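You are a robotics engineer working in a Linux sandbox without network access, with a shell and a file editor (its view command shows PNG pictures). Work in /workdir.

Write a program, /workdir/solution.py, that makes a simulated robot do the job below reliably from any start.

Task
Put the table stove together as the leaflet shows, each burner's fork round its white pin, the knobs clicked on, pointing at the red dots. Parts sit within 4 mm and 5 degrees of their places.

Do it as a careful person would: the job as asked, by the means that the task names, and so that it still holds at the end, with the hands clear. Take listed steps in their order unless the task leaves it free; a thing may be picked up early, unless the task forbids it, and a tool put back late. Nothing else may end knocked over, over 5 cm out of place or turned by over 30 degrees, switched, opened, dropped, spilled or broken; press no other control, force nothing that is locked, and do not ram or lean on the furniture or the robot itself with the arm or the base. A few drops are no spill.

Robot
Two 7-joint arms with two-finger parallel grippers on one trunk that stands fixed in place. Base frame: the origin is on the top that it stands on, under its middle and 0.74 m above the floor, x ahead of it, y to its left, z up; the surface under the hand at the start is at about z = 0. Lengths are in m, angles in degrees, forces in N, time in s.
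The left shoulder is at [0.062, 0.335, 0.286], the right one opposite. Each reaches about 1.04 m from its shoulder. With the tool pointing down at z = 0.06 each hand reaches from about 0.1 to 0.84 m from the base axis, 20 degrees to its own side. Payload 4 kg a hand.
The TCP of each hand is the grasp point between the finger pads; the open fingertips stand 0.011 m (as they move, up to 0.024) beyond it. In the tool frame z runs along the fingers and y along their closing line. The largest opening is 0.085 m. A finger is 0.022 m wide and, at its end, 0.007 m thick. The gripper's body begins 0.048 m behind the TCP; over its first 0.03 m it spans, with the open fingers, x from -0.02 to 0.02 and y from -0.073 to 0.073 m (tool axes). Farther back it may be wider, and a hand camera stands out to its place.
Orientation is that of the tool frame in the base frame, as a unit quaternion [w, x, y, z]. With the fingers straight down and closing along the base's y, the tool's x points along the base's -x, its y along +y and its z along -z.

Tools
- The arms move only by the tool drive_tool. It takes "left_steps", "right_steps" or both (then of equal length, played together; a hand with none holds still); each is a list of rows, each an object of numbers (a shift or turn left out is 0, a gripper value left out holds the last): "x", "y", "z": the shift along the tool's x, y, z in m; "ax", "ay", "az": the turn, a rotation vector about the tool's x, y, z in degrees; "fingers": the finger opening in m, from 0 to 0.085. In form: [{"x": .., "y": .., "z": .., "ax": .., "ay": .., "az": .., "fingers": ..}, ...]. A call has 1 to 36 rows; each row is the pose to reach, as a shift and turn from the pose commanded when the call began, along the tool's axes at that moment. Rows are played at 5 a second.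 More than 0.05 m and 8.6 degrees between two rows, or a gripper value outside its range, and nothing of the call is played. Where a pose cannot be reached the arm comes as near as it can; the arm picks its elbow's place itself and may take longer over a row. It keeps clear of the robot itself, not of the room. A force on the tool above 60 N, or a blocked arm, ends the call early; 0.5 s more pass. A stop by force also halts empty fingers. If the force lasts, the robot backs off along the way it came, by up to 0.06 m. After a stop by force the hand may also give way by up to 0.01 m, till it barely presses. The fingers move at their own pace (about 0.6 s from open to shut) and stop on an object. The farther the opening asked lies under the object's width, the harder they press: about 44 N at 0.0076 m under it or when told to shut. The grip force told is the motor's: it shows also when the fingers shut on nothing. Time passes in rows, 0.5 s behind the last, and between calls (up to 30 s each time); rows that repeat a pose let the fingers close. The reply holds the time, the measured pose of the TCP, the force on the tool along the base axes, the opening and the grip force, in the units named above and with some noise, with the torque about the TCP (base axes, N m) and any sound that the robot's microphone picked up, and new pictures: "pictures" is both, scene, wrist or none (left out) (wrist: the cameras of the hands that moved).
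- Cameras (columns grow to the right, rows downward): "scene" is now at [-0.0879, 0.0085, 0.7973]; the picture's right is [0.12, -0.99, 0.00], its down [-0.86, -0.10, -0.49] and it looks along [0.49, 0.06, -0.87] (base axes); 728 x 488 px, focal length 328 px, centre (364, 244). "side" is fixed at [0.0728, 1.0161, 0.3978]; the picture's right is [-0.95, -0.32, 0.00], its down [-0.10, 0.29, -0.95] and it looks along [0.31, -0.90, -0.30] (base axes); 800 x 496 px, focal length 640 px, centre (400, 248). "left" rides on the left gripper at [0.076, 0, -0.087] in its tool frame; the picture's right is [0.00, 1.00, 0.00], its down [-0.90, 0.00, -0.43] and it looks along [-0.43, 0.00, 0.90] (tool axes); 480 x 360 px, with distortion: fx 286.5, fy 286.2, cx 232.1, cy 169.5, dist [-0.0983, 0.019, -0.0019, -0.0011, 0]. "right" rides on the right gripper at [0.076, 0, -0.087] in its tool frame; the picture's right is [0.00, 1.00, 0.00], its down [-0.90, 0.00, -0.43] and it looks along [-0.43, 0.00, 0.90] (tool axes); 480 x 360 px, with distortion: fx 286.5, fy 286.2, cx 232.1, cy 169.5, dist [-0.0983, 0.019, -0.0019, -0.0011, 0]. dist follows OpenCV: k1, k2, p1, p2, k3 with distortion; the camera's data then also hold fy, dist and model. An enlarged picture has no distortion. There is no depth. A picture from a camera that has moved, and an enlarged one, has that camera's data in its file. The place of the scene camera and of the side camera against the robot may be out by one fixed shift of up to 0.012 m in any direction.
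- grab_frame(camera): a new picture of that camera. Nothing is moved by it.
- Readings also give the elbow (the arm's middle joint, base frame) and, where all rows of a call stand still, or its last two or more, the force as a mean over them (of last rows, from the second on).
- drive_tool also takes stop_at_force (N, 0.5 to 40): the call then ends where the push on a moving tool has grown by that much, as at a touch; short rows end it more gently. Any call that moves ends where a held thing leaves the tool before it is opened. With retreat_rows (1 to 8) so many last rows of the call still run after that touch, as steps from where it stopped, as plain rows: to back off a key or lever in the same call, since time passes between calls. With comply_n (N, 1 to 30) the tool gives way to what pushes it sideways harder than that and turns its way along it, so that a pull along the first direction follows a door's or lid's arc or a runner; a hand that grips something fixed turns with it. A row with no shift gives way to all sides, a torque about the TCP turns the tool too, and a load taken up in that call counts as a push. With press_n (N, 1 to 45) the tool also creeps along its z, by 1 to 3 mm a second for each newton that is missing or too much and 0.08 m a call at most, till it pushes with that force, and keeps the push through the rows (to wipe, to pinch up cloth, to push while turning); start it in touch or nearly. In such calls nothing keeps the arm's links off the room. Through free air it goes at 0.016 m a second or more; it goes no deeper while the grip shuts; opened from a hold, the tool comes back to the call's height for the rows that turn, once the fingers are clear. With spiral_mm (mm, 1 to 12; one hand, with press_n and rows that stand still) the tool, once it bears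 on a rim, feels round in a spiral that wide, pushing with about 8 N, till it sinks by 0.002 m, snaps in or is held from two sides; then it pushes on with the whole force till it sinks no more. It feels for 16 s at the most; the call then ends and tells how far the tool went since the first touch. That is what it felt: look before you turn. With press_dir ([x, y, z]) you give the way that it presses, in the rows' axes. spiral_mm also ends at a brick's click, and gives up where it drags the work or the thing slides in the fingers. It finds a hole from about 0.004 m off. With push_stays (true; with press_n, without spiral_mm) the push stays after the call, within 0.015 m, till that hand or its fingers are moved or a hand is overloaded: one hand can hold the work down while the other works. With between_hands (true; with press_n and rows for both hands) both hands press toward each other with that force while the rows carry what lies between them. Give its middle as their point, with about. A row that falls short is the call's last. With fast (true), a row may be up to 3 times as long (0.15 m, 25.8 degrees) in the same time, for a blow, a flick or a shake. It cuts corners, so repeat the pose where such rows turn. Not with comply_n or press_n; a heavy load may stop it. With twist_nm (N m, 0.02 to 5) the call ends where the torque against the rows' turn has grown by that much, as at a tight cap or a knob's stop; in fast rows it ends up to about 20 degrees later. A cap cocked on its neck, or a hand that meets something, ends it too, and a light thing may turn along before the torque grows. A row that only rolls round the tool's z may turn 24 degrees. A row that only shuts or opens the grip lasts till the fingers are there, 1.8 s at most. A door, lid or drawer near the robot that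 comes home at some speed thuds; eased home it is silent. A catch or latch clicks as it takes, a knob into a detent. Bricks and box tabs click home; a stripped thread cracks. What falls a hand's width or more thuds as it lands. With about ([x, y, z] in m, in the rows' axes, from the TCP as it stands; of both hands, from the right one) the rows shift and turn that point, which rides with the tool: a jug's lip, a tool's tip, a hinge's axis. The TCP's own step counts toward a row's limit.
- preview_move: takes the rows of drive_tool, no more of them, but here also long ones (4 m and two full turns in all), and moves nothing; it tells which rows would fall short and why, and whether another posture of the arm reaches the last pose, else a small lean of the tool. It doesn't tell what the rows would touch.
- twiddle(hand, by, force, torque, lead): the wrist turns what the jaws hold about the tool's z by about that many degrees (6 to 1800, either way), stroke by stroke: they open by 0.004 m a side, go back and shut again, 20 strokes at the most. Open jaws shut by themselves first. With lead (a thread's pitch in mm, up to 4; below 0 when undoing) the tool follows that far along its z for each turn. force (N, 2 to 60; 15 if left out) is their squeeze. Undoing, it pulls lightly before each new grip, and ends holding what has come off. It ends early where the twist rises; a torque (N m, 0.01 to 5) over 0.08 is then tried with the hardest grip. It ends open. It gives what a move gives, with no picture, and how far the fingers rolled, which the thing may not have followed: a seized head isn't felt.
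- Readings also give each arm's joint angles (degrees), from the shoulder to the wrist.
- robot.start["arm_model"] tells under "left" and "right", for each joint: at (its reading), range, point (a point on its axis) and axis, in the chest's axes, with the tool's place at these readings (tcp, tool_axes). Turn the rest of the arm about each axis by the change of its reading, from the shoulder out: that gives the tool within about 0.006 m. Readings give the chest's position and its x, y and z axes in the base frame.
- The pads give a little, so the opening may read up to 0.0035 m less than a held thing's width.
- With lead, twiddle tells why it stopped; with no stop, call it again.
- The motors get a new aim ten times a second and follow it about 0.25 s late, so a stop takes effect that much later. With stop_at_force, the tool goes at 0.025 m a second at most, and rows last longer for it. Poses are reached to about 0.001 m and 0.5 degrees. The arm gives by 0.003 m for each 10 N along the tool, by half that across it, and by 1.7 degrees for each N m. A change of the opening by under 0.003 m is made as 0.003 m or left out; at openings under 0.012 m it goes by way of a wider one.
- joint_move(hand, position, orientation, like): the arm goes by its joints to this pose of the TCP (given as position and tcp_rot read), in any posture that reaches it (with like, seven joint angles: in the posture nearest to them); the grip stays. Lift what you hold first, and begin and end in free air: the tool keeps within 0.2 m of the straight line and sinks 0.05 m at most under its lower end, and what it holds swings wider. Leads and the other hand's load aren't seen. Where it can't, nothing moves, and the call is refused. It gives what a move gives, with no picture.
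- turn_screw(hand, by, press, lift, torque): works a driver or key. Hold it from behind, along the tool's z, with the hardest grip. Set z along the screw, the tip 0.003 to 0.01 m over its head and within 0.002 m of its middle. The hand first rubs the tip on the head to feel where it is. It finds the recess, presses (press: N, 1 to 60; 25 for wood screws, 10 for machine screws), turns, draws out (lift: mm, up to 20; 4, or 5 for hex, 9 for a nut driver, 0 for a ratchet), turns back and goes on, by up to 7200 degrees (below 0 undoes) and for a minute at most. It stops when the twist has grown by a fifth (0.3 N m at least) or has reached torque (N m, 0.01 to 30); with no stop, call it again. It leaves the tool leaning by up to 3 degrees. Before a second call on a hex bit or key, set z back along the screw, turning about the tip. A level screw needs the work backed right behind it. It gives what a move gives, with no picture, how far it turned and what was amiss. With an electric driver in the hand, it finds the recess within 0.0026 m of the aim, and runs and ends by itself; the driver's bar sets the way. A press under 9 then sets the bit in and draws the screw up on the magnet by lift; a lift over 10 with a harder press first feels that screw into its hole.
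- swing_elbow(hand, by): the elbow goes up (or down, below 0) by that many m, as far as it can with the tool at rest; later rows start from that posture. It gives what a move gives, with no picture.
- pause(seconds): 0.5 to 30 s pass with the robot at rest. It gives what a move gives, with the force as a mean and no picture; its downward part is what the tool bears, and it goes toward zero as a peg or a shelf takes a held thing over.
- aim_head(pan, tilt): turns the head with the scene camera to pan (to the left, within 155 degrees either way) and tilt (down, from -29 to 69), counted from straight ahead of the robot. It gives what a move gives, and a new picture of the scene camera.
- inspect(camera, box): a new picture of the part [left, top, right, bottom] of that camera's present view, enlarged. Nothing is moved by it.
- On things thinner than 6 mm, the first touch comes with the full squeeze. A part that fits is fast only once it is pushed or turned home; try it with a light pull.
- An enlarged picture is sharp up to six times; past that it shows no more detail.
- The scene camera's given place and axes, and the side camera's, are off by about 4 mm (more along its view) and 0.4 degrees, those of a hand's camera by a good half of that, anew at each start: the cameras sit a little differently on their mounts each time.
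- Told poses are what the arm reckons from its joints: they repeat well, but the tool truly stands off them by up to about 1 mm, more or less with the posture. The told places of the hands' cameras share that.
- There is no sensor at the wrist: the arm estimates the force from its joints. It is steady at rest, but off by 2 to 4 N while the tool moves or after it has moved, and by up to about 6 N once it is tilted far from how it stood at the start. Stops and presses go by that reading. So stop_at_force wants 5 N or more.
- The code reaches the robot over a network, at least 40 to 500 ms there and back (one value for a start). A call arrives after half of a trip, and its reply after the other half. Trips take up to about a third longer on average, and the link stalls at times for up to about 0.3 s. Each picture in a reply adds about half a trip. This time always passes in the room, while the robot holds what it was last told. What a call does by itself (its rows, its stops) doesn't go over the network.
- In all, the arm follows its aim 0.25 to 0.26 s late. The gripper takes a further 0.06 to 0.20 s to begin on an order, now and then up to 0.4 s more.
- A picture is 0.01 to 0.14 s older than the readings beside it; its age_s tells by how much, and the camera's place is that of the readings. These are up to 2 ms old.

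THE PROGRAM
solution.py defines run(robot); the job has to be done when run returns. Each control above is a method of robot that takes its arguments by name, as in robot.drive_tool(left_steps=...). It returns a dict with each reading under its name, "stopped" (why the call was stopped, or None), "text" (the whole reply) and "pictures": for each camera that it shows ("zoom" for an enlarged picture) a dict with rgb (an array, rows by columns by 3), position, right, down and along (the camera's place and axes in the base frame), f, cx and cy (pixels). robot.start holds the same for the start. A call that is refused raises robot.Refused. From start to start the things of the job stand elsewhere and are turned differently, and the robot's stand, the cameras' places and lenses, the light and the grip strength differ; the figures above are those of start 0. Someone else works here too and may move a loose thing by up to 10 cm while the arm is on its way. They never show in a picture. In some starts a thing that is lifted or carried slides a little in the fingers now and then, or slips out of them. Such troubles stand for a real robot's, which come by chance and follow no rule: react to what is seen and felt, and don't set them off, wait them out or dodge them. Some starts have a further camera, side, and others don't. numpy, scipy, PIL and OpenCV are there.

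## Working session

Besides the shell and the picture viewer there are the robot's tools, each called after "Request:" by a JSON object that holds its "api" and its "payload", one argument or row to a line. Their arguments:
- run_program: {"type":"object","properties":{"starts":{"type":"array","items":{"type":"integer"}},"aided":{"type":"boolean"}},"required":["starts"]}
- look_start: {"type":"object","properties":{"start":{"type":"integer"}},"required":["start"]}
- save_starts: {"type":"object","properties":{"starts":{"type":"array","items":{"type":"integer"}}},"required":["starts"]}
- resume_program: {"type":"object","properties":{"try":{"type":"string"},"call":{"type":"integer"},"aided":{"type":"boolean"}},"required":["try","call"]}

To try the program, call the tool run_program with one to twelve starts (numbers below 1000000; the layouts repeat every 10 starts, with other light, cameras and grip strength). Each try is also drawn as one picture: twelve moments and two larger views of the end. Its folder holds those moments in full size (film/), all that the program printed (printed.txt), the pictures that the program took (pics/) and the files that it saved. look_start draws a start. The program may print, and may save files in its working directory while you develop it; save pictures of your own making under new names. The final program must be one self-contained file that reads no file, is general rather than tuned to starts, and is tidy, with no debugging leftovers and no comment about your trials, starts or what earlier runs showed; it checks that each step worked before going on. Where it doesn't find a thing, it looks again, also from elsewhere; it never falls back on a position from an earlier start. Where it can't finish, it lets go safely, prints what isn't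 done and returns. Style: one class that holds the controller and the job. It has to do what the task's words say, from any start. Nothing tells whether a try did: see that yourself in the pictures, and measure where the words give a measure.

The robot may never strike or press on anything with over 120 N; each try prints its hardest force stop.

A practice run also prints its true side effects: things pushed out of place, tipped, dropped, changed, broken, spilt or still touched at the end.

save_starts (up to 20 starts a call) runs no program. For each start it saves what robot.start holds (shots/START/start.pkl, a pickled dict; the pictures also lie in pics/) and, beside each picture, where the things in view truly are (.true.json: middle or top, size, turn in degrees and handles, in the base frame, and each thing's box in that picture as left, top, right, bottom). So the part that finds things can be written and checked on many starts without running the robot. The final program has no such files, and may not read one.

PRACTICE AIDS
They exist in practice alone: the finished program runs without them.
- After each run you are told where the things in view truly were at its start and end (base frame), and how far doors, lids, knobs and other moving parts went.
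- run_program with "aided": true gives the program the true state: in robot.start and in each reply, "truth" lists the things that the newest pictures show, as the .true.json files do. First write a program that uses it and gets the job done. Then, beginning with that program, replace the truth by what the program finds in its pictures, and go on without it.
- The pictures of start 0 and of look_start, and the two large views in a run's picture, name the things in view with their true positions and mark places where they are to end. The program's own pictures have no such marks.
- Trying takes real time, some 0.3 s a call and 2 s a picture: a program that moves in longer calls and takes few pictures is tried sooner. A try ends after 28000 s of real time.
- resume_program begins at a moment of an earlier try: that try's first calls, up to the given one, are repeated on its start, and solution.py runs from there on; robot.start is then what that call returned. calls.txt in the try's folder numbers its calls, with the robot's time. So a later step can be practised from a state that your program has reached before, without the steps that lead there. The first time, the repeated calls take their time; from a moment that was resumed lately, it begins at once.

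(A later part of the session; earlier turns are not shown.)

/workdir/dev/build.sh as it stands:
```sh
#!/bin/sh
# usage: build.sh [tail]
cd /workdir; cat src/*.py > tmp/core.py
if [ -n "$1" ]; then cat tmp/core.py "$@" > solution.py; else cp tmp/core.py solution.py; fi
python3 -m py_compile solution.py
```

```bash
cd /workdir; cat src/a_geo.py
```

```text
"""Assembles the two-burner table stove in the order of its leaflet.

Lengths are millimetres, angles degrees, poses 4x4 matrices in the base frame. Every thing is a
union of upright prisms in its own frame. The same prisms give the edges that are matched in the
pictures and the obstacles that the arms keep clear of.
"""
import functools
import itertools
from types import SimpleNamespace

import cv2
import numpy as np
from scipy.spatial.transform import Rotation

X, Y, Z = 0, 1, 2
SERIALS = itertools.count()  # every thing and shape carries one, so that it equals only itself
inv = np.linalg.inv


# ---------------------------------------------------------------- poses

def turn(axis, degrees):
    """The pose(s) turned about one coordinate axis."""
    angle = np.radians(degrees)
    pose = np.tile(np.eye(4), np.shape(angle) + (1, 1))
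    i, j = (axis + 1) % 3, (axis + 2) % 3
    pose[..., i, i] = pose[..., j, j] = np.cos(angle)
    pose[..., j, i], pose[..., i, j] = np.sin(angle), -np.sin(angle)
    return pose


def shift(x=0., y=0., z=0.):
    """The pose(s) shifted along the coordinate axes."""
    offset = np.stack(np.broadcast_arrays(x, y, z), -1)
    pose = np.tile(np.eye(4), offset.shape[:-1] + (1, 1))
    pose[..., :3, 3] = offset
    return pose


def pose_of(twist):
    """The pose(s) for a shift (three numbers) and a rotation vector (three more)."""
    twist = np.asarray(twist, float)
    pose = shift(*np.moveaxis(twist[..., :3], -1, 0))
    rotation = Rotation.from_rotvec(twist[..., 3:].reshape(-1, 3), degrees=True)
    pose[..., :3, :3] = rotation.as_matrix().reshape(twist.shape[:-1] + (3, 3))
    return pose


def twist_of(pose):
    return np.r_[pose[:3, 3], Rotation.from_matrix(pose[:3, :3]).as_rotvec(degrees=True)]


def moved(pose, points):
    return points @ pose[..., :3, :3].swapaxes(-1, -2) + pose[..., None, :3, 3]


def length(vectors):
    return np.sqrt((vectors * vectors).sum(-1))


def unit(vectors):
    return vectors / (length(vectors)[..., None] + 1e-9)


def apart(a, b):
    """The level distance between the origins of poses."""
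    return length(a[..., :2, 3] - b[..., :2, 3])


def alike(a, b, gap, angle):
    """Whether two poses differ by less than this shift and this turn."""
    twist = twist_of(inv(a) @ b)
    return length(twist[:3]) < gap and length(twist[3:]) < angle


def tilt_of(pose):
    return np.degrees(np.arccos(np.clip(pose[..., 2, 2], -1, 1)))


def level(pose, height=0.):
    """The upright pose at this height with the same place and heading."""
    return shift(*pose[:2, 3], height) @ turn(Z, np.degrees(np.arctan2(pose[1, 0], pose[0, 0])))


def grid(*axes):
    """All combinations of the given values, as one flat array for each axis."""
    return [values.ravel() for values in np.meshgrid(*axes, indexing='ij')]


def steps(reach, pitch):
    count = int(round(reach / pitch))
    return np.arange(-count, count + 1) * float(pitch)


# ---------------------------------------------------------------- shapes

# Which edges of a prism show in pictures: none, the rims of its faces, only the outer or the inner rim,
# or its contour. The white mark and the prongs tell which way round a part lies.
UNSEEN, FACE, OUTER, INNER, BLACK, WHITE, PRONG = range(7)


def disc(radius, low, high, look=FACE, hole=0., x=0., y=0.):
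    return x, y, 0., 0., radius, hole, low, high, look


def block(x, y, half_x, half_y, low, high, look=FACE):
    return x, y, half_x, half_y, 0., 0., low, high, look


def four_ways(x, y, half_x, half_y, *rest):
    return [(x, y, half_x, half_y, *rest), (-y, x, half_y, half_x, *rest),
            (-x, -y, half_x, half_y, *rest), (y, -x, half_y, half_x, *rest)]


def outline(prism, pitch):
    """Rows of point, direction and facing (1 top, -1 bottom, 0 upright) along a prism's edges."""
    x, y, half_x, half_y, radius, hole, low, high, look = prism
    rim, pitch = [], pitch * (.6 if look >= WHITE else 1)
    if radius:
        corners = (x, y) + radius * turn(Z, np.arange(0, 360, 18))[:, :2, X]
        for r in filter(None, (radius * (look != INNER), hole * (look != OUTER))):
            count = int(np.clip(2 * np.pi * r / pitch, 12, 72))
            for a in np.arange(count) * 2 * np.pi / count:
                rim.append((x + r * np.cos(a), y + r * np.sin(a), -np.sin(a), np.cos(a)))
    else:
        corners = (x, y) + np.array([(1, 1), (-1, 1), (-1, -1), (1, -1)]) * (half_x, half_y)
        for a, b in zip(corners, np.roll(corners, -1, 0)):
            count = int(np.clip(length(b - a) / pitch, 1, 40))
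            rim += [(*(a + (b - a) * (i + .5) / count), *unit(b - a)) for i in range(count)]
    rows = [(*corner, z, 0, 0, 1, 0) for corner in corners for z in np.arange(low + pitch / 2, high, pitch)]
    for px, py, dx, dy in rim:
        rows += [(px, py, high, dx, dy, 0, 1), (px, py, low, dx, dy, 0, -1)]
    return np.array(rows, float)


def level_distance(prisms, x, y):
    """Signed distance from the prisms' cross sections; the last axis runs over the prisms."""
    x, y = x - prisms[:, 0], y - prisms[:, 1]
    a, b = abs(x) - prisms[:, 2], abs(y) - prisms[:, 3]
    outer = np.hypot(np.maximum(a, 0), np.maximum(b, 0)) + np.minimum(np.maximum(a, b), 0) - prisms[:, 4]
    return np.where(prisms[:, 5] > 0, np.maximum(outer, prisms[:, 5] - np.hypot(x, y)), outer)


def distance(prisms, points):
    """Signed distance of points from the nearest prism."""
    a = level_distance(prisms, points[..., :1], points[..., 1:2])
    b = np.maximum(prisms[:, 6] - points[..., 2:], points[..., 2:] - prisms[:, 7])
    return (np.hypot(np.maximum(a, 0), np.maximum(b, 0)) + np.minimum(np.maximum(a, b), 0)).min(-1)


def pierced(prisms, points, rays, start=-999., end=999.):
    """Whether each line, between `start` and `end` along its ray, runs through one of the prisms."""
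    rays = np.where(abs(rays) < 1e-6, 1e-6, rays)[:, None]
    points = points[:, None]
    half = prisms[:, 2:4] + prisms[:, 4:5]
    a = (np.c_[prisms[:, :2] - half, prisms[:, 6]] - points) / rays
    b = (np.c_[prisms[:, :2] + half, prisms[:, 7]] - points) / rays
    enter, leave = np.maximum(np.minimum(a, b).max(-1), start), np.minimum(np.maximum(a, b).min(-1), end)
    line, prism = np.nonzero(enter < leave)
    along = np.linspace(enter[line, prism], leave[line, prism], 9)
    spots = points[line, 0] + along[..., None] * rays[line, 0]
    inside = level_distance(prisms[prism], spots[..., 0], spots[..., 1]).min(0, initial=1) < 1e-6
    return np.bincount(line[inside], minlength=len(points)) > 0


def shape(name, prisms, pitch=3., **traits):
    """A kind of thing, with points along all its edges but for the rims on which another prism stands."""
    prisms = np.array(prisms, float)
    outlines = [outline(prism, pitch) for prism in prisms]
    edges = np.vstack([np.c_[rows, np.full(len(rows), i)] for i, rows in enumerate(outlines)])
    beyond, aside = edges[:, :3] + edges[:, 6:7] * (0, 0, .3), np.cross(edges[:, 3:6], (0, 0, .3))
    edges = edges[np.minimum(distance(prisms, beyond + aside), distance(prisms, beyond - aside)) >= 0]
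    points, owner = edges[:, :3], edges[:, 7].astype(int)
    low, high = np.r_[points[:, :2].min(0), prisms[:, 6].min()], np.r_[points[:, :2].max(0), prisms[:, 7].max()]
    return SimpleNamespace(serial=next(SERIALS), name=name, prisms=prisms, low=low, high=high, radius=high[0],
                           pitch=pitch, points=points, ways=edges[:, 3:6], facing=edges[:, 6], owner=owner,
                           look=prisms[owner, 8], **traits)


def thing(kind, pose):
    return SimpleNamespace(serial=next(SERIALS), kind=kind, pose=pose, station=None)


def standing(part):
    """Whether the part stands upright on the table."""
    return tilt_of(part.pose) < .1 and abs(part.pose[Z, 3]) < .1


def lies_under(part, other):
    """Whether the part would take the other one along if it were lifted."""
    if apart(part.pose, other.pose) > 220:
        return False
    path = moved(inv(other.pose) @ shift(z=np.arange(6, 90, 3)) @ part.pose, part.kind.points[::3])
    return distance(other.kind.prisms, path).min() < -1.2


def middle_of(part):
    return (part.pose @ shift(z=part.kind.high[Z] / 2))[:3, 3]


# ---------------------------------------------------------------- the stove and its parts
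# plane: the height of the outline that is looked for first. fold: how many ways round it fits, 0 for any.
# seat: its place at a station. lead: how far above the seat it is still clear of the stove's fittings.
# width, opening: the fingers on it and round it. tip: the fingertips' height on it.
# holds: where it may be gripped, as x, y and the turn of the hand.
# waist: where it may be gripped from any side, as lowest and highest z, distance from its axis and width.

STATIONS = (-92., 92.)
ACROSS = [(0, 0, 0)]
BESIDE_FORK = [(0, 0, angle + side) for side in (90, 270) for angle in (0, -15, 15, -30, 30)]


def burner(name, r):
    prongs = [block(x, r + 5.1, 1.6, 6.3, 17, 24.2, PRONG) for x in (-5.3, 5.3)]
    return shape(name, [disc(r, 24, 31, hole=r - 3.7), disc(r, 17, 24), disc(11.7, 0, 17), *prongs],
                 2., plane=31, fold=1, seat=(0, 0, 76), lead=42,
                 width=2 * r, opening=2 * r + 18, tip=18.5, holds=BESIDE_FORK, waist=(17, 31, 0, 2 * r))


def flame_ring(name, r):
    return shape(name, [disc(r, 12, 19.4, hole=r - 4.7), disc(r, 7.4, 12), disc(r - 7.5, 0, 7.4)],
                 2.5, plane=19.4, fold=0, seat=(0, 0, 100), lead=18,
                 width=2 * r, opening=2 * r + 18, tip=8.5, holds=ACROSS, waist=(7.4, 19.4, 0, 2 * r))


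def cap(name, r):
    return shape(name, [disc(r, 7, 13.6), disc(r / 2, 13.6, 15.8, UNSEEN), disc(r - 9.6, 0, 7)],
                 2.5, plane=13.6, fold=0, seat=(0, 0, 112.4), lead=14,
                 width=2 * r - .5, opening=2 * r + 18, tip=7.6, holds=ACROSS, waist=(7, 13.6, 0, 2 * r))


PAN = shape('drip pan', [disc(65, 2, 16, OUTER, 60.5), disc(60.5, 0, 2.3, INNER, 40.2)],
            plane=16, fold=0, seat=(0, 0, 70), lead=48,
            width=4.7, opening=22, tip=5.3, holds=[(0, 62.5, 0), (0, -62.5, 0)], waist=(0, 6, 52.6, 24.8))
SUPPORT = shape('pan support',
                four_ways(72, 0, 2, 72, 0, 0, 28, 40, BLACK) + four_ways(72, 72, 2.1, 2.1, 0, 0, 0, 40, BLACK)
                + four_ways(72, 0, 2, 2, 0, 0, 40, 63.5, BLACK) + four_ways(50, 0, 24, 2.1, 0, 0, 63.5, 74, BLACK),
                6., plane=34, fold=4, seat=(0, 0, 70), lead=16,
                width=4.7, opening=25, tip=62, holds=[(40, 0, 0), (-40, 0, 0)], waist=(28, 40, 72, 4.7))
KNOB_RING = shape('knob ring',
                  [disc(23, 7.7, 9, hole=11.2), disc(24, 1.5, 7.7, UNSEEN, 11.2), disc(24, 0, 1.5, hole=12.7)],
                  2., plane=9, fold=0, seat=(0, -123, 70), lead=30,
                  width=47.2, opening=64, tip=1.5, holds=ACROSS, waist=(0, 9, 0, 48))
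KNOB = shape('gas knob',
             [disc(17.8, 0, 8, BLACK), block(0, 0, 5.3, 17.2, 8, 27, BLACK), block(0, 9.8, 1.8, 6.9, 27, 27.1, WHITE)],
             2., plane=5, fold=1, seat=(0, -123, 80), lead=20,
             width=11.9, opening=28, tip=10, holds=[(0, 0, 90), (0, 0, 270)], waist=(0, 8, 0, 35.6))
BURNERS = burner('large burner', 27), burner('small burner', 21)
FLAME_RINGS = flame_ring('large flame ring', 27), flame_ring('small flame ring', 21)
CAPS = cap('large burner cap', 28), cap('small burner cap', 22)
PAIRS = (PAN, PAN), BURNERS, FLAME_RINGS, CAPS, (SUPPORT, SUPPORT), (KNOB_RING, KNOB_RING), (KNOB, KNOB)
LEAFLET_ORDER = [(kind, station) for pair in PAIRS for station, kind in enumerate(pair)]
PARTS = list({kind.name: kind for kind, _ in LEAFLET_ORDER}.values())


def fittings(x, pin):
    """Cups, plate, socket, pin, red dot, boss and spindle of one station."""
    cups = [disc(9.4, 70, 76, BLACK, x=x + a, y=b) for a in (-72, 72) for b in (-72, 72)]
    return cups + [disc(39.2, 70, 72, x=x), disc(17, 72, 92, UNSEEN, 12.5, x), disc(2.5, 72, 113, UNSEEN, x=x, y=pin),
                   disc(3.7, 70, 70.1, x=x, y=-92), disc(10.6, 70, 76, x=x, y=-123),
                   disc(3, 76, 95, UNSEEN, x=x, y=-123)]


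STOVE = shape('stove', [block(0, -33.8, 190, 125, 0, 70, UNSEEN), block(199, -33.8, 9, 110, 0, 55, UNSEEN)]
              + fittings(STATIONS[0], 32.5) + fittings(STATIONS[1], 26.5), 4., plane=70, fold=1)
STOVE_WITH_RINGS = shape('stove', [*STOVE.prisms, *(prism + (x, KNOB_RING.seat[Y], 0, 0, 0, 0, 70, 70, 0)
                                                    for x in STATIONS for prism in KNOB_RING.prisms)], 3., fold=1)
LEAFLET = shape('leaflet', [block(0, 152, 210, 152, -3, 0), block(0, 152, 205, 147, -150, -3, UNSEEN)], 10.)
LEAFLET_SLOPE = 61
TRUNK = shape('trunk', [disc(54, 0, 85), block(-30, 0, 108, 30, 80, 112), block(-140, 0, 85, 80, 720, 900)]
              + [block(4 - .21 * z, 0, 32, 22, z, z + 100) for z in range(110, 720, 100)], 99.)
COLUMN = shape('column', [disc(50, 0, 200), disc(62, 200, 340)], 99.)


# ---------------------------------------------------------------- the arms

HANDS = ('left', 'right')
SHOULDER = {'left': shift(60, 330, 285.7), 'right': shift(60, -330, 285.7)}
JOINT_SIGNS = {'left': np.array([-1, 1, 1, 1, 1, 1, 1]), 'right': np.array([1, 1, -1, 1, -1, 1, -1])}
UPPER_ARM, FOREARM, WRIST_TO_TOOL = 420.8, 314.3, 309.5
LOWEST = np.array([-150, -60, -1, 14, -86, -100, -163])
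HIGHEST = np.array([150, 110, 1, 142.5, 86, 112, 163])
PARKED = {'left': np.array([62., -5, 0, 100, 0, 85, 0]), 'right': np.array([-62., -5, 0, 100, 0, 85, 0])}
LINKS = [shape('upper arm', [disc(55, -UPPER_ARM, 50)], 99.), shape('forearm', [disc(50, -FOREARM, 50)], 99.),
         shape('hand', [disc(50, -WRIST_TO_TOOL, 0), block(30, 0, 75, 75, -150, 25)], 99.)]
FINGERS_DOWN = turn(Y, 180)
WIDE_OPEN = 85.


def links(hand, joints):
    """The poses of elbow, wrist and tool."""
    q = np.moveaxis(joints, -1, 0)
    elbow = SHOULDER[hand] @ turn(Z, q[0]) @ turn(Y, q[1]) @ turn(Z, q[2]) @ shift(z=UPPER_ARM)
    wrist = elbow @ turn(Y, q[3]) @ shift(z=FOREARM)
    return elbow, wrist, wrist @ turn(Z, q[4]) @ turn(Y, q[5]) @ turn(Z, q[6] + 180) @ shift(z=WRIST_TO_TOOL)


def joints_for(hand, tool):
    """The joint angles for tool poses, with the elbow straight above the line from shoulder to wrist."""
    wrist = (inv(SHOULDER[hand]) @ tool @ shift(z=-WRIST_TO_TOOL))[..., :3, 3]
    span = length(wrist)
    bend = np.arccos(np.clip((span ** 2 - UPPER_ARM ** 2 - FOREARM ** 2) / (2 * UPPER_ARM * FOREARM), -1, 1))
    slope = np.arccos(wrist[..., 2] / span) - np.arctan2(FOREARM * np.sin(bend), UPPER_ARM + FOREARM * np.cos(bend))
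    swing = np.arctan2(wrist[..., 1], wrist[..., 0])
    rest = turn(Y, -np.degrees(slope + bend)) @ turn(Z, -np.degrees(swing)) @ tool @ turn(Z, 180)
    side = np.where(rest[..., 0, 2] < 0, -1, 1)  # the wrist bends back rather than roll the forearm past a quarter turn
    roll = np.arctan2(side * rest[..., 1, 2], side * rest[..., 0, 2])
    nod = side * np.arccos(np.clip(rest[..., 2, 2], -1, 1))
    spin = np.arctan2(side * rest[..., 2, 1], -side * rest[..., 2, 0])
    return np.degrees(np.stack([swing, slope, 0 * swing, bend, roll, nod, spin], -1))


def strain(joints):
    """A cost that grows toward the joints' limits and a straight wrist, and is infinite past them."""
    room = np.minimum(joints - LOWEST, HIGHEST - joints)
    room[..., 5] = np.minimum(room[..., 5], abs(joints[..., 5]) - 4)
    cost = (np.clip(1 - room[..., 3:] / (5, 45, 8, 25), 0, 1) ** 2).sum(-1) + np.clip(1 - joints[..., 3] / 35, 0, 1)
    return np.where(room.min(-1) < 0, np.inf, cost + .3 * (joints[..., 6] / 160) ** 2 + .7 * (joints[..., 5] < 0))


def way_length(a, b):
    """About how far the arm's parts go between two postures."""
    return length(np.subtract(a, b) * (6, 6, 3, 4, 2, 3, .8))


def raised(hand, joints):
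    """Postures with the tool higher up: lifted straight, also drawn in, or swung up from the shoulder."""
    tool = links(hand, joints)[2]
    wrist = (inv(SHOULDER[hand]) @ tool @ shift(z=-WRIST_TO_TOOL))[:3, 3]
    rise, limit = grid((40., 90, 150, 230), (720., 420))
    limit = np.minimum(limit, np.sqrt(np.maximum(715 ** 2 - (wrist[Z] + rise) ** 2, 1)))
    pull = np.minimum(limit / length(wrist[:2]) - 1, 0)
    lifted = joints_for(hand, shift(wrist[X] * pull, wrist[Y] * pull, rise) @ tool)
    swung = np.clip(joints - np.outer((15, 35), np.eye(7)[1]), LOWEST, HIGHEST)
    postures = np.unique(np.vstack([lifted, swung]).round(1), axis=0)
    return postures[np.isfinite(strain(postures))]


def even_steps(hand, start, goal):
    """Postures from start to goal, so close together that the tool neither bulges out nor sags much between them."""
    for count in range(1, 10):
        path = links(hand, np.linspace(start, goal, 2 * count + 1))[2][:, :3, 3]
        before, halfway, after = path[:-1:2], path[1::2], path[2::2]
        bulge, sag = length(halfway - (before + after) / 2), (np.minimum(before, after) - halfway)[:, Z]
        if bulge.max() < 120 and sag.max() < 25:
            break
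    return np.linspace(start, goal, count + 1)[1:]


def fingertip(opening):
    """How far the fingertips stand beyond the tool point; they swing on parallel links."""
    return 10.6 + 57.15 * (np.sqrt(1 - ((opening / 2 - 5) / 57.15) ** 2) - .7547)


def finger_sections(opening, side):
    """Rows of balls (x, y, z, radius) in the tool frame, from a finger's tip back to its knuckle."""
    tip = fingertip(opening)
    rows = [[(x, side * (opening / 2 + r), tip - back, r) for x in xs]
            for back, r, xs in ((3.5, 3.5, (-7.5, 0, 7.5)), (11, 3.8, (-7.2, 0, 7.2)), (21, 5.5, (-5.5, 5.5)),
                                (33, 8, (-4, 4)), (47, 13, (0,)))]
    return [np.array(row) for row in rows + [[(0, side * (42 + opening / 7), -63, 20)]]]


def hand_balls(opening):
    body = [(0, 0, -72, 26), (0, 0, -105, 42), (0, 0, -150, 45), (0, 0, -200, 47), (0, 0, -255, 48),
            (76, -22, -100, 26), (76, 22, -100, 26), (45, 0, -125, 32)]
    return np.vstack(finger_sections(opening, 1) + finger_sections(opening, -1) + [body])


def clearance(hand, joints, balls, obstacles):
    """For each posture and each obstacle, the gap to the arm and to the balls that ride on the tool."""
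    elbow, wrist, tool = links(hand, joints)
    limb = np.array([(0, 0, -back) for back in (0, 80, 160, 240)], float)
    centres = np.concatenate([moved(elbow, limb[:3]), moved(wrist, limb), moved(tool, balls[:, :3])], -2)
    radii = np.broadcast_to(np.r_[[52.] * 7, balls[:, 3]], centres.shape[:-1])
    gaps = np.empty(joints.shape[:-1] + (len(obstacles),))
    for i, obstacle in enumerate(obstacles):
        kind, local = obstacle.kind, moved(inv(obstacle.pose), centres)
        gap = np.maximum(kind.low - local, local - kind.high).max(-1) - radii
        near = gap < 30
        gap[near] = distance(kind.prisms, local[near]) - radii[near]
        gaps[..., i] = gap.min(-1)
    return gaps


LEANS = np.array([0, 8, -8, 16, -16, 23, -23, 30, -30])
HOVER = shift(z=-100)
TABLE_LEAD = 80  # no loose part is taller
SPARE = 30  # a carried part is first measured this much higher than it must be
RELAY_COST, RIGHTING_COST = 2., 5.
SLANTS = 0, 20, 35, 48, 57, 66  # let go at no steeper a slant, a part falls onto its base
MOST_ATTEMPTS = 12


def grips_for(kind):
    """Tool poses in the part's frame and what each costs. The hand leans about its closing line only."""
    hold, lean = grid(np.arange(len(kind.holds)), LEANS)
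    x, y, angle = np.array(kind.holds, float)[hold].T
    corner = -6 * np.clip(lean / 15, -1, 1)
    height = kind.tip + (11 - abs(corner)) * abs(np.sin(np.radians(lean)))
    grips = (shift(x, y, height) @ turn(Z, angle) @ FINGERS_DOWN @ turn(Y, lean)
             @ shift(-corner, 0, -fingertip(kind.width)))
    cost = abs(lean) / 30 + ((lean - 3) / 22) ** 2 + (((angle + 45) % 90 - 45) / 35) ** 2
    return grips, cost + 1.2 * (kind in BURNERS) * (grips[:, 1, 0] < 0)  # the camera should see the fork


def righting_grips(kind, pose):
    """Grips across the waist of a part that lies tipped over. The steeper they leave it, the more they cost."""
    low, high, off_axis, width = kind.waist
    angle, side, lean, aside, depth, height = grid(
        np.arange(0, 360, 90 if kind is SUPPORT else 12), np.unique([-off_axis, off_axis]), np.arange(-180, 180, 8),
        (-7, 0, 7), (4.5, 9), np.unique([low + 2.5, (low + high) / 2, high - 2.5]))
    grips = (turn(Z, angle) @ shift(0, side, height) @ FINGERS_DOWN @ turn(Y, lean)
             @ shift(aside, 0, depth - fingertip(width)))
    left_over = np.maximum(np.maximum(lean - 76, -46 - lean), 0)
    cost = (left_over / 10 + 4 * (left_over > SLANTS[-1]) + (lean / 60) ** 2
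            + abs(aside) / 14 + (9 - depth) / 9 + abs(height - (low + high) / 2) / 8)
    tools = pose @ grips
    able = (tools[:, 2, 2] < -.2) & (abs(tools[:, 2, 1]) < .55)
    balls = hand_balls(width + 2)
    able[able] = (distance(kind.prisms, moved(grips[able], balls[:, :3])) - balls[:, 3]).min(1) > 0
    return grips[able], cost[able] + 2 * tools[able, 2, 1] ** 2


def same_ways(kind):
    """The turns that leave a part as it is."""
    return turn(Z, np.arange(0, 360, 360 / kind.fold if kind.fold else 15))
```

```bash
cd /workdir; mkdir -p old/src_ctx9; cp src/*.py old/src_ctx9/; dev/build.sh; grep -n -i -E "SPY|truth|pickle|open\(|debug|start [0-9]" solution.py; wc solution.py; awk 'length>120' solution.py | wc -l; python3 -m pyflakes solution.py 2>&1 | head
```

```text
 1709 11215 90285 solution.py
0
python3.13: No module named pyflakes
```

Request:
{"api": "run_program", "payload": {
  "starts": [1000,1001,1002,1003,1004,1005,1006,1007,1008,1009]
}}

```text
start 1000: the program ran to its end; ended at 961 s after 448 calls; force stops 0; side effects: none; picture: runs/024_start1000/film.png
truly, at the start (base frame, m): table stove middle [0.329, -0.001, 0.057], turned 6.0 degrees; drip pan middle [0.231, 0.308, 0.008], turned -85.0 degrees; large burner middle [0.277, 0.467, 0.016], turned 70.0 degrees; large flame ring middle [0.225, 0.195, 0.01], turned 0.0 degrees; large burner cap middle [0.653, 0.468, 0.008], turned 35.0 degrees; pan support middle [0.458, 0.378, 0.037], turned -94.0 degrees; knob ring middle [0.406, 0.2, 0.005], turned -119.0 degrees; drip pan middle [0.281, -0.242, 0.008], turned -83.0 degrees; small burner middle [0.316, -0.397, 0.016], turned 77.0 degrees; small flame ring middle [0.164, -0.405, 0.01], turned -90.0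 degrees; small burner cap middle [0.574, -0.46, 0.008], turned -75.0 degrees; pan support middle [0.582, -0.304, 0.037], turned 3.0 degrees; knob ring middle [0.402, -0.315, 0.005], turned -83.0 degrees; gas knob middle [0.195, 0.47, 0.014], turned -130.0 degrees; gas knob middle [0.39, -0.452, 0.014], turned 48.0 degrees; leaflet middle [0.685, 0.049, 0.133], turned -92.0 degrees
truly, at the end (base frame, m): table stove middle [0.329, -0.001, 0.057], turned 6.0 degrees; drip pan middle [0.409, 0.043, 0.078], turned 146.0 degrees; large burner middle [0.225, 0.028, 0.092], turned 6.0 degrees; large flame ring middle [0.226, 0.022, 0.11], turned -9.0 degrees; large burner cap middle [0.225, 0.022, 0.12], turned -48.0 degrees; pan support middle [0.407, 0.044, 0.107], turned -83.0 degrees; knob ring middle [0.239, -0.1, 0.075], turned 113.0 degrees; drip pan middle [0.225, 0.022, 0.078], turned -120.0 degrees; small burner middle [0.408, 0.048, 0.092], turned 6.0 degrees; small flame ring middle [0.409, 0.043, 0.11], turned -173.0 degrees; small burner cap middle [0.41, 0.044, 0.12], turned -9.0 degrees; pan support middle [0.225, 0.023, 0.107], turned 6.0 degrees; knob ring middle [0.422, -0.079, 0.075], turned -76.0 degrees; gas knob middle [0.422, -0.079, 0.093], turned 6.0 degrees; gas knob middle [0.239, -0.1, 0.093], turned 7.0 degrees
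The stove is put together.

start 1001: the program ran to its end; ended at 693 s after 401 calls; force stops 0; side effects: none; picture: runs/024_start1001/film.png
truly, at the start (base frame, m): table stove middle [0.347, -0.265, 0.057], turned -87.0 degrees; drip pan middle [0.286, 0.056, 0.008], turned -81.0 degrees; large burner middle [0.187, 0.191, 0.016], turned 63.0 degrees; large flame ring middle [0.382, 0.254, 0.01], turned 45.0 degrees; large burner cap middle [0.278, 0.335, 0.008], turned -89.0 degrees; pan support middle [0.478, 0.077, 0.037], turned 26.0 degrees; knob ring middle [0.39, 0.345, 0.005], turned 83.0 degrees; drip pan middle [0.167, -0.585, 0.008], turned -12.0 degrees; small burner middle [0.3, -0.595, 0.016], turned -174.0 degrees; small flame ring middle [0.217, -0.72, 0.01], turned -168.0 degrees; small burner cap middle [0.465, -0.793, 0.008], turned -72.0 degrees; pan support middle [0.502, -0.597, 0.037], turned -26.0 degrees; knob ring middle [0.646, -0.699, 0.005], turned 90.0 degrees; gas knob middle [0.292, 0.222, 0.014], turned -59.0 degrees; gas knob middle [0.314, -0.74, 0.014], turned 25.0 degrees; leaflet middle [0.704, -0.205, 0.133], turned -88.0 degrees
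truly, at the end (base frame, m): table stove middle [0.347, -0.265, 0.057], turned -87.0 degrees; drip pan middle [0.377, -0.163, 0.078], turned -139.0 degrees; large burner middle [0.382, -0.162, 0.092], turned -87.0 degrees; large flame ring middle [0.377, -0.162, 0.11], turned 12.0 degrees; large burner cap middle [0.378, -0.162, 0.12], turned -147.0 degrees; pan support middle [0.386, -0.346, 0.107], turned -87.0 degrees; knob ring middle [0.263, -0.353, 0.075], turned 99.0 degrees; drip pan middle [0.385, -0.345, 0.078], turned 60.0 degrees; small burner middle [0.39, -0.346, 0.092], turned -88.0 degrees; small flame ring middle [0.386, -0.346, 0.11], turned -90.0 degrees; small burner cap middle [0.386, -0.346, 0.12], turned -29.0 degrees; pan support middle [0.377, -0.162, 0.107], turned 93.0 degrees; knob ring middle [0.254, -0.168, 0.075], turned 153.0 degrees; gas knob middle [0.263, -0.352, 0.093], turned -88.0 degrees; gas knob middle [0.254, -0.168, 0.093], turned -87.0 degrees
The stove is put together.

start 1002: the program ran to its end; ended at 982 s after 491 calls; force stops 0; side effects: none; picture: runs/024_start1002/film.png
truly, at the start (base frame, m): table stove middle [0.318, -0.049, 0.057], turned -180.0 degrees; drip pan middle [0.223, 0.314, 0.008], turned -25.0 degrees; large burner middle [0.206, 0.486, 0.016], turned -155.0 degrees; large flame ring middle [0.459, 0.39, 0.01], turned 69.0 degrees; large burner cap middle [0.635, 0.355, 0.008], turned 147.0 degrees; pan support middle [0.484, 0.194, 0.037], turned 103.0 degrees; knob ring middle [0.65, 0.537, 0.005], turned 147.0 degrees; drip pan middle [0.197, -0.288, 0.008], turned 86.0 degrees; small burner middle [0.126, -0.439, 0.016], turned 160.0 degrees; small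 flame ring middle [0.424, -0.498, 0.01], turned 118.0 degrees; small burner cap middle [0.405, -0.427, 0.008], turned 90.0 degrees; pan support middle [0.494, -0.301, 0.037], turned -93.0 degrees; knob ring middle [0.646, -0.475, 0.005], turned -76.0 degrees; gas knob middle [0.436, 0.545, 0.014], turned 32.0 degrees; gas knob middle [0.322, -0.412, 0.014], turned -111.0 degrees; leaflet middle [0.705, -0.027, 0.133], turned -89.0 degrees
truly, at the end (base frame, m): table stove middle [0.318, -0.049, 0.057], turned -180.0 degrees; drip pan middle [0.235, -0.084, 0.078], turned 6.0 degrees; large burner middle [0.419, -0.089, 0.092], turned 179.0 degrees; large flame ring middle [0.42, -0.083, 0.11], turned 6.0 degrees; large burner cap middle [0.42, -0.082, 0.12], turned 95.0 degrees; pan support middle [0.234, -0.083, 0.107], turned -90.0 degrees; knob ring middle [0.234, 0.039, 0.075], turned 73.0 degrees; drip pan middle [0.419, -0.084, 0.078], turned -139.0 degrees; small burner middle [0.235, -0.089, 0.092], turned 180.0 degrees; small flame ring middle [0.235, -0.083, 0.11], turned -152.0 degrees; small burner cap middle [0.236, -0.084, 0.12], turned -180.0 degrees; pan support middle [0.419, -0.083, 0.107], turned -90.0 degrees; knob ring middle [0.419, 0.04, 0.075], turned -2.0 degrees; gas knob middle [0.235, 0.039, 0.093], turned -180.0 degrees; gas knob middle [0.419, 0.039, 0.093], turned 180.0 degrees
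The stove is put together.

start 1003: the program ran to its end; ended at 631 s after 379 calls; force stops 0; side effects: none; picture: runs/024_start1003/film.png
truly, at the start (base frame, m): table stove middle [0.356, -0.26, 0.057], turned -90.0 degrees; drip pan middle [0.198, 0.03, 0.008], turned -97.0 degrees; large burner middle [0.218, 0.158, 0.016], turned -158.0 degrees; large flame ring middle [0.415, 0.345, 0.01], turned 133.0 degrees; large burner cap middle [0.17, 0.302, 0.008], turned 100.0 degrees; pan support middle [0.501, 0.041, 0.037], turned -10.0 degrees; knob ring middle [0.35, 0.053, 0.005], turned -147.0 degrees; drip pan middle [0.29, -0.55, 0.008], turned -90.0 degrees; small burner middle [0.102, -0.595, 0.016], turned 159.0 degrees; small flame ring middle [0.16, -0.391, 0.01], turned 150.0 degrees; small burner cap middle [0.358, -0.777, 0.008], turned 149.0 degrees; pan support middle [0.452, -0.555, 0.037], turned -92.0 degrees; knob ring middle [0.509, -0.716, 0.005], turned 92.0 degrees; gas knob middle [0.305, 0.334, 0.014], turned -93.0 degrees; gas knob middle [0.226, -0.72, 0.014], turned -6.0 degrees; leaflet middle [0.706, -0.351, 0.133], turned -90.0 degrees
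truly, at the end (base frame, m): table stove middle [0.356, -0.26, 0.057], turned -90.0 degrees; drip pan middle [0.391, -0.16, 0.078], turned -156.0 degrees; large burner middle [0.397, -0.16, 0.092], turned -90.0 degrees; large flame ring middle [0.392, -0.159, 0.11], turned 88.0 degrees; large burner cap middle [0.391, -0.158, 0.12], turned 130.0 degrees; pan support middle [0.391, -0.344, 0.107], turned 180.0 degrees; knob ring middle [0.268, -0.16, 0.075], turned -164.0 degrees; drip pan middle [0.391, -0.343, 0.078], turned -46.0 degrees; small burner middle [0.396, -0.343, 0.092], turned -90.0 degrees; small flame ring middle [0.391, -0.343, 0.11], turned 105.0 degrees; small burner cap middle [0.391, -0.344, 0.12], turned -151.0 degrees; pan support middle [0.39, -0.159, 0.107], turned 0.0 degrees; knob ring middle [0.269, -0.343, 0.075], turned 106.0 degrees; gas knob middle [0.268, -0.343, 0.093], turned -90.0 degrees; gas knob middle [0.268, -0.159, 0.093], turned -90.0 degrees
The stove is put together.

start 1004: the program ran to its end; ended at 825 s after 420 calls; force stops 0; side effects: none; picture: runs/024_start1004/film.png
truly, at the start (base frame, m): table stove middle [0.334, 0.036, 0.057], turned -25.0 degrees; drip pan middle [0.262, 0.338, 0.008], turned -100.0 degrees; large burner middle [0.146, 0.478, 0.016], turned 36.0 degrees; large flame ring middle [0.57, 0.563, 0.01], turned 7.0 degrees; large burner cap middle [0.292, 0.479, 0.008], turned 160.0 degrees; pan support middle [0.474, 0.363, 0.037], turned -76.0 degrees; knob ring middle [0.441, 0.638, 0.005], turned 5.0 degrees; drip pan middle [0.216, -0.259, 0.008], turned -88.0 degrees; small burner middle [0.25, -0.397, 0.016], turned -56.0 degrees; small flame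 ring middle [0.553, -0.502, 0.01], turned -7.0 degrees; small burner cap middle [0.623, -0.319, 0.008], turned 44.0 degrees; pan support middle [0.466, -0.31, 0.037], turned 0.0 degrees; knob ring middle [0.614, -0.419, 0.005], turned 31.0 degrees; gas knob middle [0.205, 0.566, 0.014], turned 77.0 degrees; leaflet middle [0.683, -0.008, 0.133], turned -89.0 degrees
truly, at the end (base frame, m): table stove middle [0.334, 0.036, 0.057], turned -25.0 degrees; drip pan middle [0.425, 0.033, 0.078], turned 8.0 degrees; large burner middle [0.259, 0.115, 0.092], turned -26.0 degrees; large flame ring middle [0.257, 0.11, 0.11], turned -93.0 degrees; large burner cap middle [0.257, 0.109, 0.12], turned 91.0 degrees; pan support middle [0.425, 0.033, 0.107], turned 155.0 degrees; knob ring middle [0.206, -0.002, 0.075], turned -109.0 degrees; drip pan middle [0.257, 0.11, 0.078], turned -145.0 degrees; small burner middle [0.427, 0.039, 0.092], turned -25.0 degrees; small flame ring middle [0.425, 0.034, 0.11], turned 59.0 degrees; small burner cap middle [0.425, 0.034, 0.12], turned 94.0 degrees; pan support middle [0.257, 0.11, 0.107], turned -24.0 degrees; knob ring middle [0.373, -0.078, 0.075], turned 81.0 degrees; gas knob middle [0.206, -0.002, 0.093], turned -25.0 degrees; gas knob middle [0.373, -0.078, 0.093], turned -25.0 degrees
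The stove is put together.

start 1005: the program ran to its end; ended at 681 s after 373 calls; force stops 0; side effects: none; picture: runs/024_start1005/film.png
truly, at the start (base frame, m): table stove middle [0.302, 0.043, 0.057], turned 175.0 degrees; drip pan middle [0.211, 0.324, 0.008], turned 6.0 degrees; large burner middle [0.114, 0.523, 0.016], turned -135.0 degrees; large flame ring middle [0.366, 0.504, 0.01], turned -104.0 degrees; large burner cap middle [0.645, 0.424, 0.008], turned 118.0 degrees; pan support middle [0.465, 0.337, 0.037], turned -102.0 degrees; knob ring middle [0.587, 0.605, 0.005], turned -151.0 degrees; drip pan middle [0.291, -0.232, 0.008], turned -149.0 degrees; small burner middle [0.202, -0.371, 0.016], turned -56.0 degrees; small flame ring middle [0.376, -0.385, 0.01], turned 135.0 degrees; small burner cap middle [0.481, -0.461, 0.008], turned 150.0 degrees; pan support middle [0.527, -0.287, 0.037], turned -68.0 degrees; knob ring middle [0.205, -0.462, 0.005], turned 15.0 degrees; gas knob middle [0.248, 0.527, 0.014], turned -101.0 degrees; gas knob middle [0.33, -0.477, 0.014], turned 33.0 degrees; leaflet middle [0.677, 0.083, 0.133], turned -93.0 degrees
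truly, at the end (base frame, m): table stove middle [0.302, 0.043, 0.057], turned 175.0 degrees; drip pan middle [0.4, -0.001, 0.078], turned -118.0 degrees; large burner middle [0.4, -0.007, 0.092], turned 173.0 degrees; large flame ring middle [0.401, -0.002, 0.11], turned 176.0 degrees; large burner cap middle [0.401, -0.002, 0.12], turned 52.0 degrees; pan support middle [0.218, 0.015, 0.107], turned 175.0 degrees; knob ring middle [0.411, 0.121, 0.075], turned 114.0 degrees; drip pan middle [0.216, 0.015, 0.078], turned 132.0 degrees; small burner middle [0.216, 0.01, 0.092], turned 175.0 degrees; small flame ring middle [0.217, 0.015, 0.11], turned -140.0 degrees; small burner cap middle [0.217, 0.016, 0.12], turned -125.0 degrees; pan support middle [0.401, -0.001, 0.107], turned -5.0 degrees; knob ring middle [0.228, 0.138, 0.075], turned 100.0 degrees; gas knob middle [0.227, 0.138, 0.093], turned 175.0 degrees; gas knob middle [0.411, 0.121, 0.093], turned 175.0 degrees
The stove is put together.

start 1006: the program ran to its end; ended at 631 s after 360 calls; force stops 0; side effects: none; picture: runs/024_start1006/film.png
truly, at the start (base frame, m): table stove middle [0.316, -0.276, 0.057], turned -93.0 degrees; drip pan middle [0.2, 0.034, 0.008], turned 62.0 degrees; large burner middle [0.039, 0.126, 0.016], turned 150.0 degrees; large flame ring middle [0.057, -0.115, 0.01], turned 131.0 degrees; large burner cap middle [0.286, 0.276, 0.008], turned 107.0 degrees; pan support middle [0.592, 0.15, 0.037], turned -122.0 degrees; knob ring middle [0.339, 0.178, 0.005], turned -54.0 degrees; drip pan middle [0.249, -0.572, 0.008], turned -84.0 degrees; small burner middle [0.13, -0.701, 0.016], turned 174.0 degrees; small flame ring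 middle [0.366, -0.836, 0.01], turned 153.0 degrees; small burner cap middle [0.229, -0.826, 0.008], turned -75.0 degrees; pan support middle [0.533, -0.645, 0.037], turned -170.0 degrees; knob ring middle [0.564, -0.793, 0.005], turned -116.0 degrees; gas knob middle [0.155, 0.204, 0.014], turned -14.0 degrees; gas knob middle [0.246, -0.72, 0.014], turned 95.0 degrees; leaflet middle [0.606, -0.272, 0.133], turned -91.0 degrees
truly, at the end (base frame, m): table stove middle [0.316, -0.276, 0.057], turned -93.0 degrees; drip pan middle [0.356, -0.177, 0.078], turned 13.0 degrees; large burner middle [0.362, -0.177, 0.092], turned -94.0 degrees; large flame ring middle [0.357, -0.176, 0.11], turned 173.0 degrees; large burner cap middle [0.356, -0.176, 0.12], turned 60.0 degrees; pan support middle [0.347, -0.361, 0.107], turned 87.0 degrees; knob ring middle [0.233, -0.171, 0.075], turned 49.0 degrees; drip pan middle [0.346, -0.36, 0.078], turned -42.0 degrees; small burner middle [0.353, -0.361, 0.092], turned -93.0 degrees; small flame ring middle [0.347, -0.361, 0.11], turned -150.0 degrees; small burner cap middle [0.347, -0.361, 0.12], turned -3.0 degrees; pan support middle [0.356, -0.176, 0.107], turned -3.0 degrees; knob ring middle [0.224, -0.355, 0.075], turned 151.0 degrees; gas knob middle [0.224, -0.355, 0.093], turned -93.0 degrees; gas knob middle [0.233, -0.171, 0.093], turned -93.0 degrees
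The stove is put together.

start 1007: the program ran to its end; ended at 852 s after 410 calls; force stops 0; side effects: none; picture: runs/024_start1007/film.png
truly, at the start (base frame, m): table stove middle [0.254, -0.296, 0.057], turned 93.0 degrees; drip pan middle [0.188, 0.041, 0.008], turned 40.0 degrees; large burner middle [0.095, 0.185, 0.016], turned -67.0 degrees; large flame ring middle [0.606, 0.115, 0.01], turned -8.0 degrees; large burner cap middle [0.371, 0.261, 0.008], turned 150.0 degrees; pan support middle [0.387, 0.021, 0.037], turned -100.0 degrees; knob ring middle [0.439, 0.18, 0.005], turned 170.0 degrees; drip pan middle [0.062, -0.603, 0.008], turned 160.0 degrees; small burner middle [0.261, -0.739, 0.016], turned 18.0 degrees; small flame ring middle [0.257, -0.593, 0.01], turned -34.0 degrees; small burner cap middle [0.476, -0.789, 0.008], turned 114.0 degrees; pan support middle [0.416, -0.618, 0.037], turned 173.0 degrees; knob ring middle [0.454, -0.879, 0.005], turned -129.0 degrees; gas knob middle [0.175, 0.189, 0.014], turned 111.0 degrees; gas knob middle [0.269, -0.844, 0.014], turned 165.0 degrees; leaflet middle [0.634, -0.305, 0.133], turned -88.0 degrees
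truly, at the end (base frame, m): table stove middle [0.254, -0.296, 0.057], turned 93.0 degrees; drip pan middle [0.215, -0.214, 0.078], turned 88.0 degrees; large burner middle [0.218, -0.399, 0.092], turned 93.0 degrees; large flame ring middle [0.224, -0.399, 0.11], turned 54.0 degrees; large burner cap middle [0.225, -0.399, 0.12], turned 158.0 degrees; pan support middle [0.224, -0.397, 0.107], turned -178.0 degrees; knob ring middle [0.347, -0.392, 0.075], turned 113.0 degrees; drip pan middle [0.224, -0.398, 0.078], turned 176.0 degrees; small burner middle [0.21, -0.215, 0.092], turned 92.0 degrees; small flame ring middle [0.215, -0.215, 0.11], turned 13.0 degrees; small burner cap middle [0.216, -0.215, 0.12], turned -169.0 degrees; pan support middle [0.215, -0.215, 0.107], turned -177.0 degrees; knob ring middle [0.339, -0.209, 0.075], turned -53.0 degrees; gas knob middle [0.347, -0.393, 0.093], turned 92.0 degrees; gas knob middle [0.339, -0.209, 0.093], turned 92.0 degrees
The stove is put together.

start 1008: the program ran to its end; ended at 733 s after 376 calls; force stops 0; side effects: none; picture: runs/024_start1008/film.png
truly, at the start (base frame, m): table stove middle [0.353, -0.069, 0.057], turned -89.0 degrees; drip pan middle [0.096, 0.172, 0.008], turned -169.0 degrees; large burner middle [0.174, 0.441, 0.016], turned 64.0 degrees; large flame ring middle [0.383, 0.536, 0.01], turned -87.0 degrees; large burner cap middle [0.468, 0.421, 0.008], turned -88.0 degrees; pan support middle [0.486, 0.277, 0.037], turned 84.0 degrees; knob ring middle [0.283, 0.349, 0.005], turned -26.0 degrees; drip pan middle [0.383, -0.368, 0.008], turned -78.0 degrees; small burner middle [0.135, -0.516, 0.016], turned 83.0 degrees; small flame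 ring middle [0.181, -0.379, 0.01], turned 9.0 degrees; small burner cap middle [0.392, -0.571, 0.008], turned -180.0 degrees; pan support middle [0.608, -0.381, 0.037], turned 145.0 degrees; knob ring middle [0.525, -0.604, 0.005], turned 173.0 degrees; gas knob middle [0.258, 0.427, 0.014], turned -10.0 degrees; gas knob middle [0.24, -0.549, 0.014], turned -137.0 degrees; leaflet middle [0.71, -0.005, 0.133], turned -89.0 degrees
truly, at the end (base frame, m): table stove middle [0.353, -0.069, 0.057], turned -89.0 degrees; drip pan middle [0.387, 0.033, 0.078], turned 116.0 degrees; large burner middle [0.394, 0.033, 0.092], turned -90.0 degrees; large flame ring middle [0.388, 0.032, 0.11], turned -161.0 degrees; large burner cap middle [0.388, 0.032, 0.12], turned -133.0 degrees; pan support middle [0.389, -0.151, 0.107], turned -89.0 degrees; knob ring middle [0.266, -0.153, 0.075], turned -136.0 degrees; drip pan middle [0.389, -0.151, 0.078], turned -49.0 degrees; small burner middle [0.394, -0.151, 0.092], turned -89.0 degrees; small flame ring middle [0.389, -0.151, 0.11], turned -65.0 degrees; small burner cap middle [0.39, -0.151, 0.12], turned -119.0 degrees; pan support middle [0.387, 0.033, 0.107], turned -90.0 degrees; knob ring middle [0.265, 0.032, 0.075], turned -126.0 degrees; gas knob middle [0.266, -0.152, 0.093], turned -90.0 degrees; gas knob middle [0.264, 0.032, 0.093], turned -90.0 degrees
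The stove is put together.

start 1009: the program ran to its end; ended at 825 s after 419 calls; force stops 0; side effects: none; picture: runs/024_start1009/film.png
truly, at the start (base frame, m): table stove middle [0.295, -0.242, 0.057], turned -90.0 degrees; drip pan middle [0.193, 0.072, 0.008], turned -55.0 degrees; large burner middle [0.027, 0.202, 0.016], turned 157.0 degrees; large flame ring middle [0.25, 0.226, 0.01], turned 165.0 degrees; large burner cap middle [0.529, 0.095, 0.008], turned 76.0 degrees; pan support middle [0.379, 0.09, 0.037], turned 2.0 degrees; knob ring middle [0.389, 0.282, 0.005], turned 149.0 degrees; drip pan middle [0.044, -0.505, 0.008], turned 85.0 degrees; small burner middle [0.02, -0.727, 0.016], turned 14.0 degrees; small flame ring middle [0.446, -0.673, 0.01], turned 9.0 degrees; small burner cap middle [0.262, -0.697, 0.008], turned 146.0 degrees; pan support middle [0.351, -0.536, 0.037], turned -90.0 degrees; knob ring middle [0.497, -0.516, 0.005], turned 13.0 degrees; gas knob middle [0.22, 0.374, 0.014], turned 162.0 degrees; gas knob middle [0.116, -0.826, 0.014], turned 148.0 degrees; leaflet middle [0.583, -0.232, 0.133], turned -91.0 degrees
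truly, at the end (base frame, m): table stove middle [0.295, -0.242, 0.057], turned -90.0 degrees; drip pan middle [0.329, -0.142, 0.078], turned -115.0 degrees; large burner middle [0.335, -0.142, 0.092], turned -90.0 degrees; large flame ring middle [0.33, -0.142, 0.11], turned 120.0 degrees; large burner cap middle [0.33, -0.141, 0.12], turned 62.0 degrees; pan support middle [0.331, -0.325, 0.107], turned -180.0 degrees; knob ring middle [0.207, -0.326, 0.075], turned 135.0 degrees; drip pan middle [0.33, -0.325, 0.078], turned -109.0 degrees; small burner middle [0.335, -0.325, 0.092], turned -92.0 degrees; small flame ring middle [0.33, -0.325, 0.11], turned 50.0 degrees; small burner cap middle [0.331, -0.326, 0.12], turned -153.0 degrees; pan support middle [0.33, -0.141, 0.107], turned -180.0 degrees; knob ring middle [0.206, -0.142, 0.075], turned -167.0 degrees; gas knob middle [0.207, -0.325, 0.093], turned -90.0 degrees; gas knob middle [0.207, -0.141, 0.093], turned -90.0 degrees
The stove is put together.
```

```bash
cd /workdir; ls runs/024_start1000 runs/024_start1000/film; grep -il "truly" -r runs/024_start1000 --include=*.txt --include=*.json | head; head -c 1500 runs/024_start1000/calls.txt; echo; grep -c -i -E "left the tool|slip" runs/024_start100*/calls.txt; ls shots | head -30
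```

```text
runs/024_start1000:
calls.txt
film
film.png
pics
printed.txt
solution.py

runs/024_start1000/film:
00_0s.png
01_22s.png
02_68s.png
03_96s.png
04_138s.png
05_205s.png
06_308s.png
07_388s.png
08_482s.png
09_595s.png
10_820s.png
11_961s.png
1 4.3 s joint_move
2 8.8 s joint_move
3 17.8 s joint_move
4 19.3 s aim_head
5 21.5 s aim_head
6 39.3 s inspect
7 43.1 s joint_move
8 46.6 s joint_move
9 46.9 s inspect
10 51.5 s joint_move
11 51.8 s inspect
12 57.2 s joint_move
13 57.5 s inspect
14 62.4 s joint_move
15 62.8 s inspect
16 63.7 s inspect
17 67.8 s joint_move
18 71.7 s joint_move
19 75.7 s joint_move
20 79.4 s joint_move
21 79.8 s inspect
22 84.6 s joint_move
23 84.9 s inspect
24 90.1 s joint_move
25 90.6 s inspect
26 95.7 s joint_move
27 96.0 s inspect
28 102.0 s joint_move
29 102.4 s inspect
30 102.9 s inspect
31 103.3 s inspect
32 103.8 s inspect
33 118.3 s joint_move
34 122.9 s joint_move
35 123.2 s inspect
36 123.7 s inspect
37 124.1 s inspect
38 124.6 s inspect
39 137.7 s joint_move
40 138.0 s inspect
41 138.4 s inspect
42 138.9 s inspect
43 139.3 s inspect
44 152.7 s joint_move
45 152.9 s inspect
46 153.4 s inspect
47 153.9 s inspect
48 154.3 s inspect
49 164.8 s joint_move
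50 165.1 s inspect
51 165.5 s inspect
52 165.9 s inspect
53 166.4 s inspect
54 185.5 s joint_move
55 189.3 s joint_move
56 189.6 s inspect
57 190.0 s inspect
58 190.5 s inspect
59 190.9 s inspect
60 204.9 s joint_move
61 208.4 s joint_move
62 208.8 s inspect
63 209.2 s inspect
64 209.7 s inspect
65 210.1 s inspect
66 227.2 s joint_move
67 227.5 s inspect
68 228.0 s inspect
69 228.4 s inspect
70 228.9 s inspect
71 239.4 s joint_move
72 243.6 s joint_move
73 243.9 s inspect
74 244.3 s inspect
75 244.8 s inspect
76 245.3 s inspect
77 255.9
runs/024_start1000/calls.txt:0
runs/024_start1001/calls.txt:0
runs/024_start1002/calls.txt:0
runs/024_start1003/calls.txt:0
runs/024_start1004/calls.txt:0
runs/024_start1005/calls.txt:0
runs/024_start1006/calls.txt:0
runs/024_start1007/calls.txt:0
runs/024_start1008/calls.txt:0
runs/024_start1009/calls.txt:0
0
1
2
22
3
30
31
32
33
34
35
36
37
38
39
4
40
41
42
43
44
45
46
47
48
5
6
7
8
9
```

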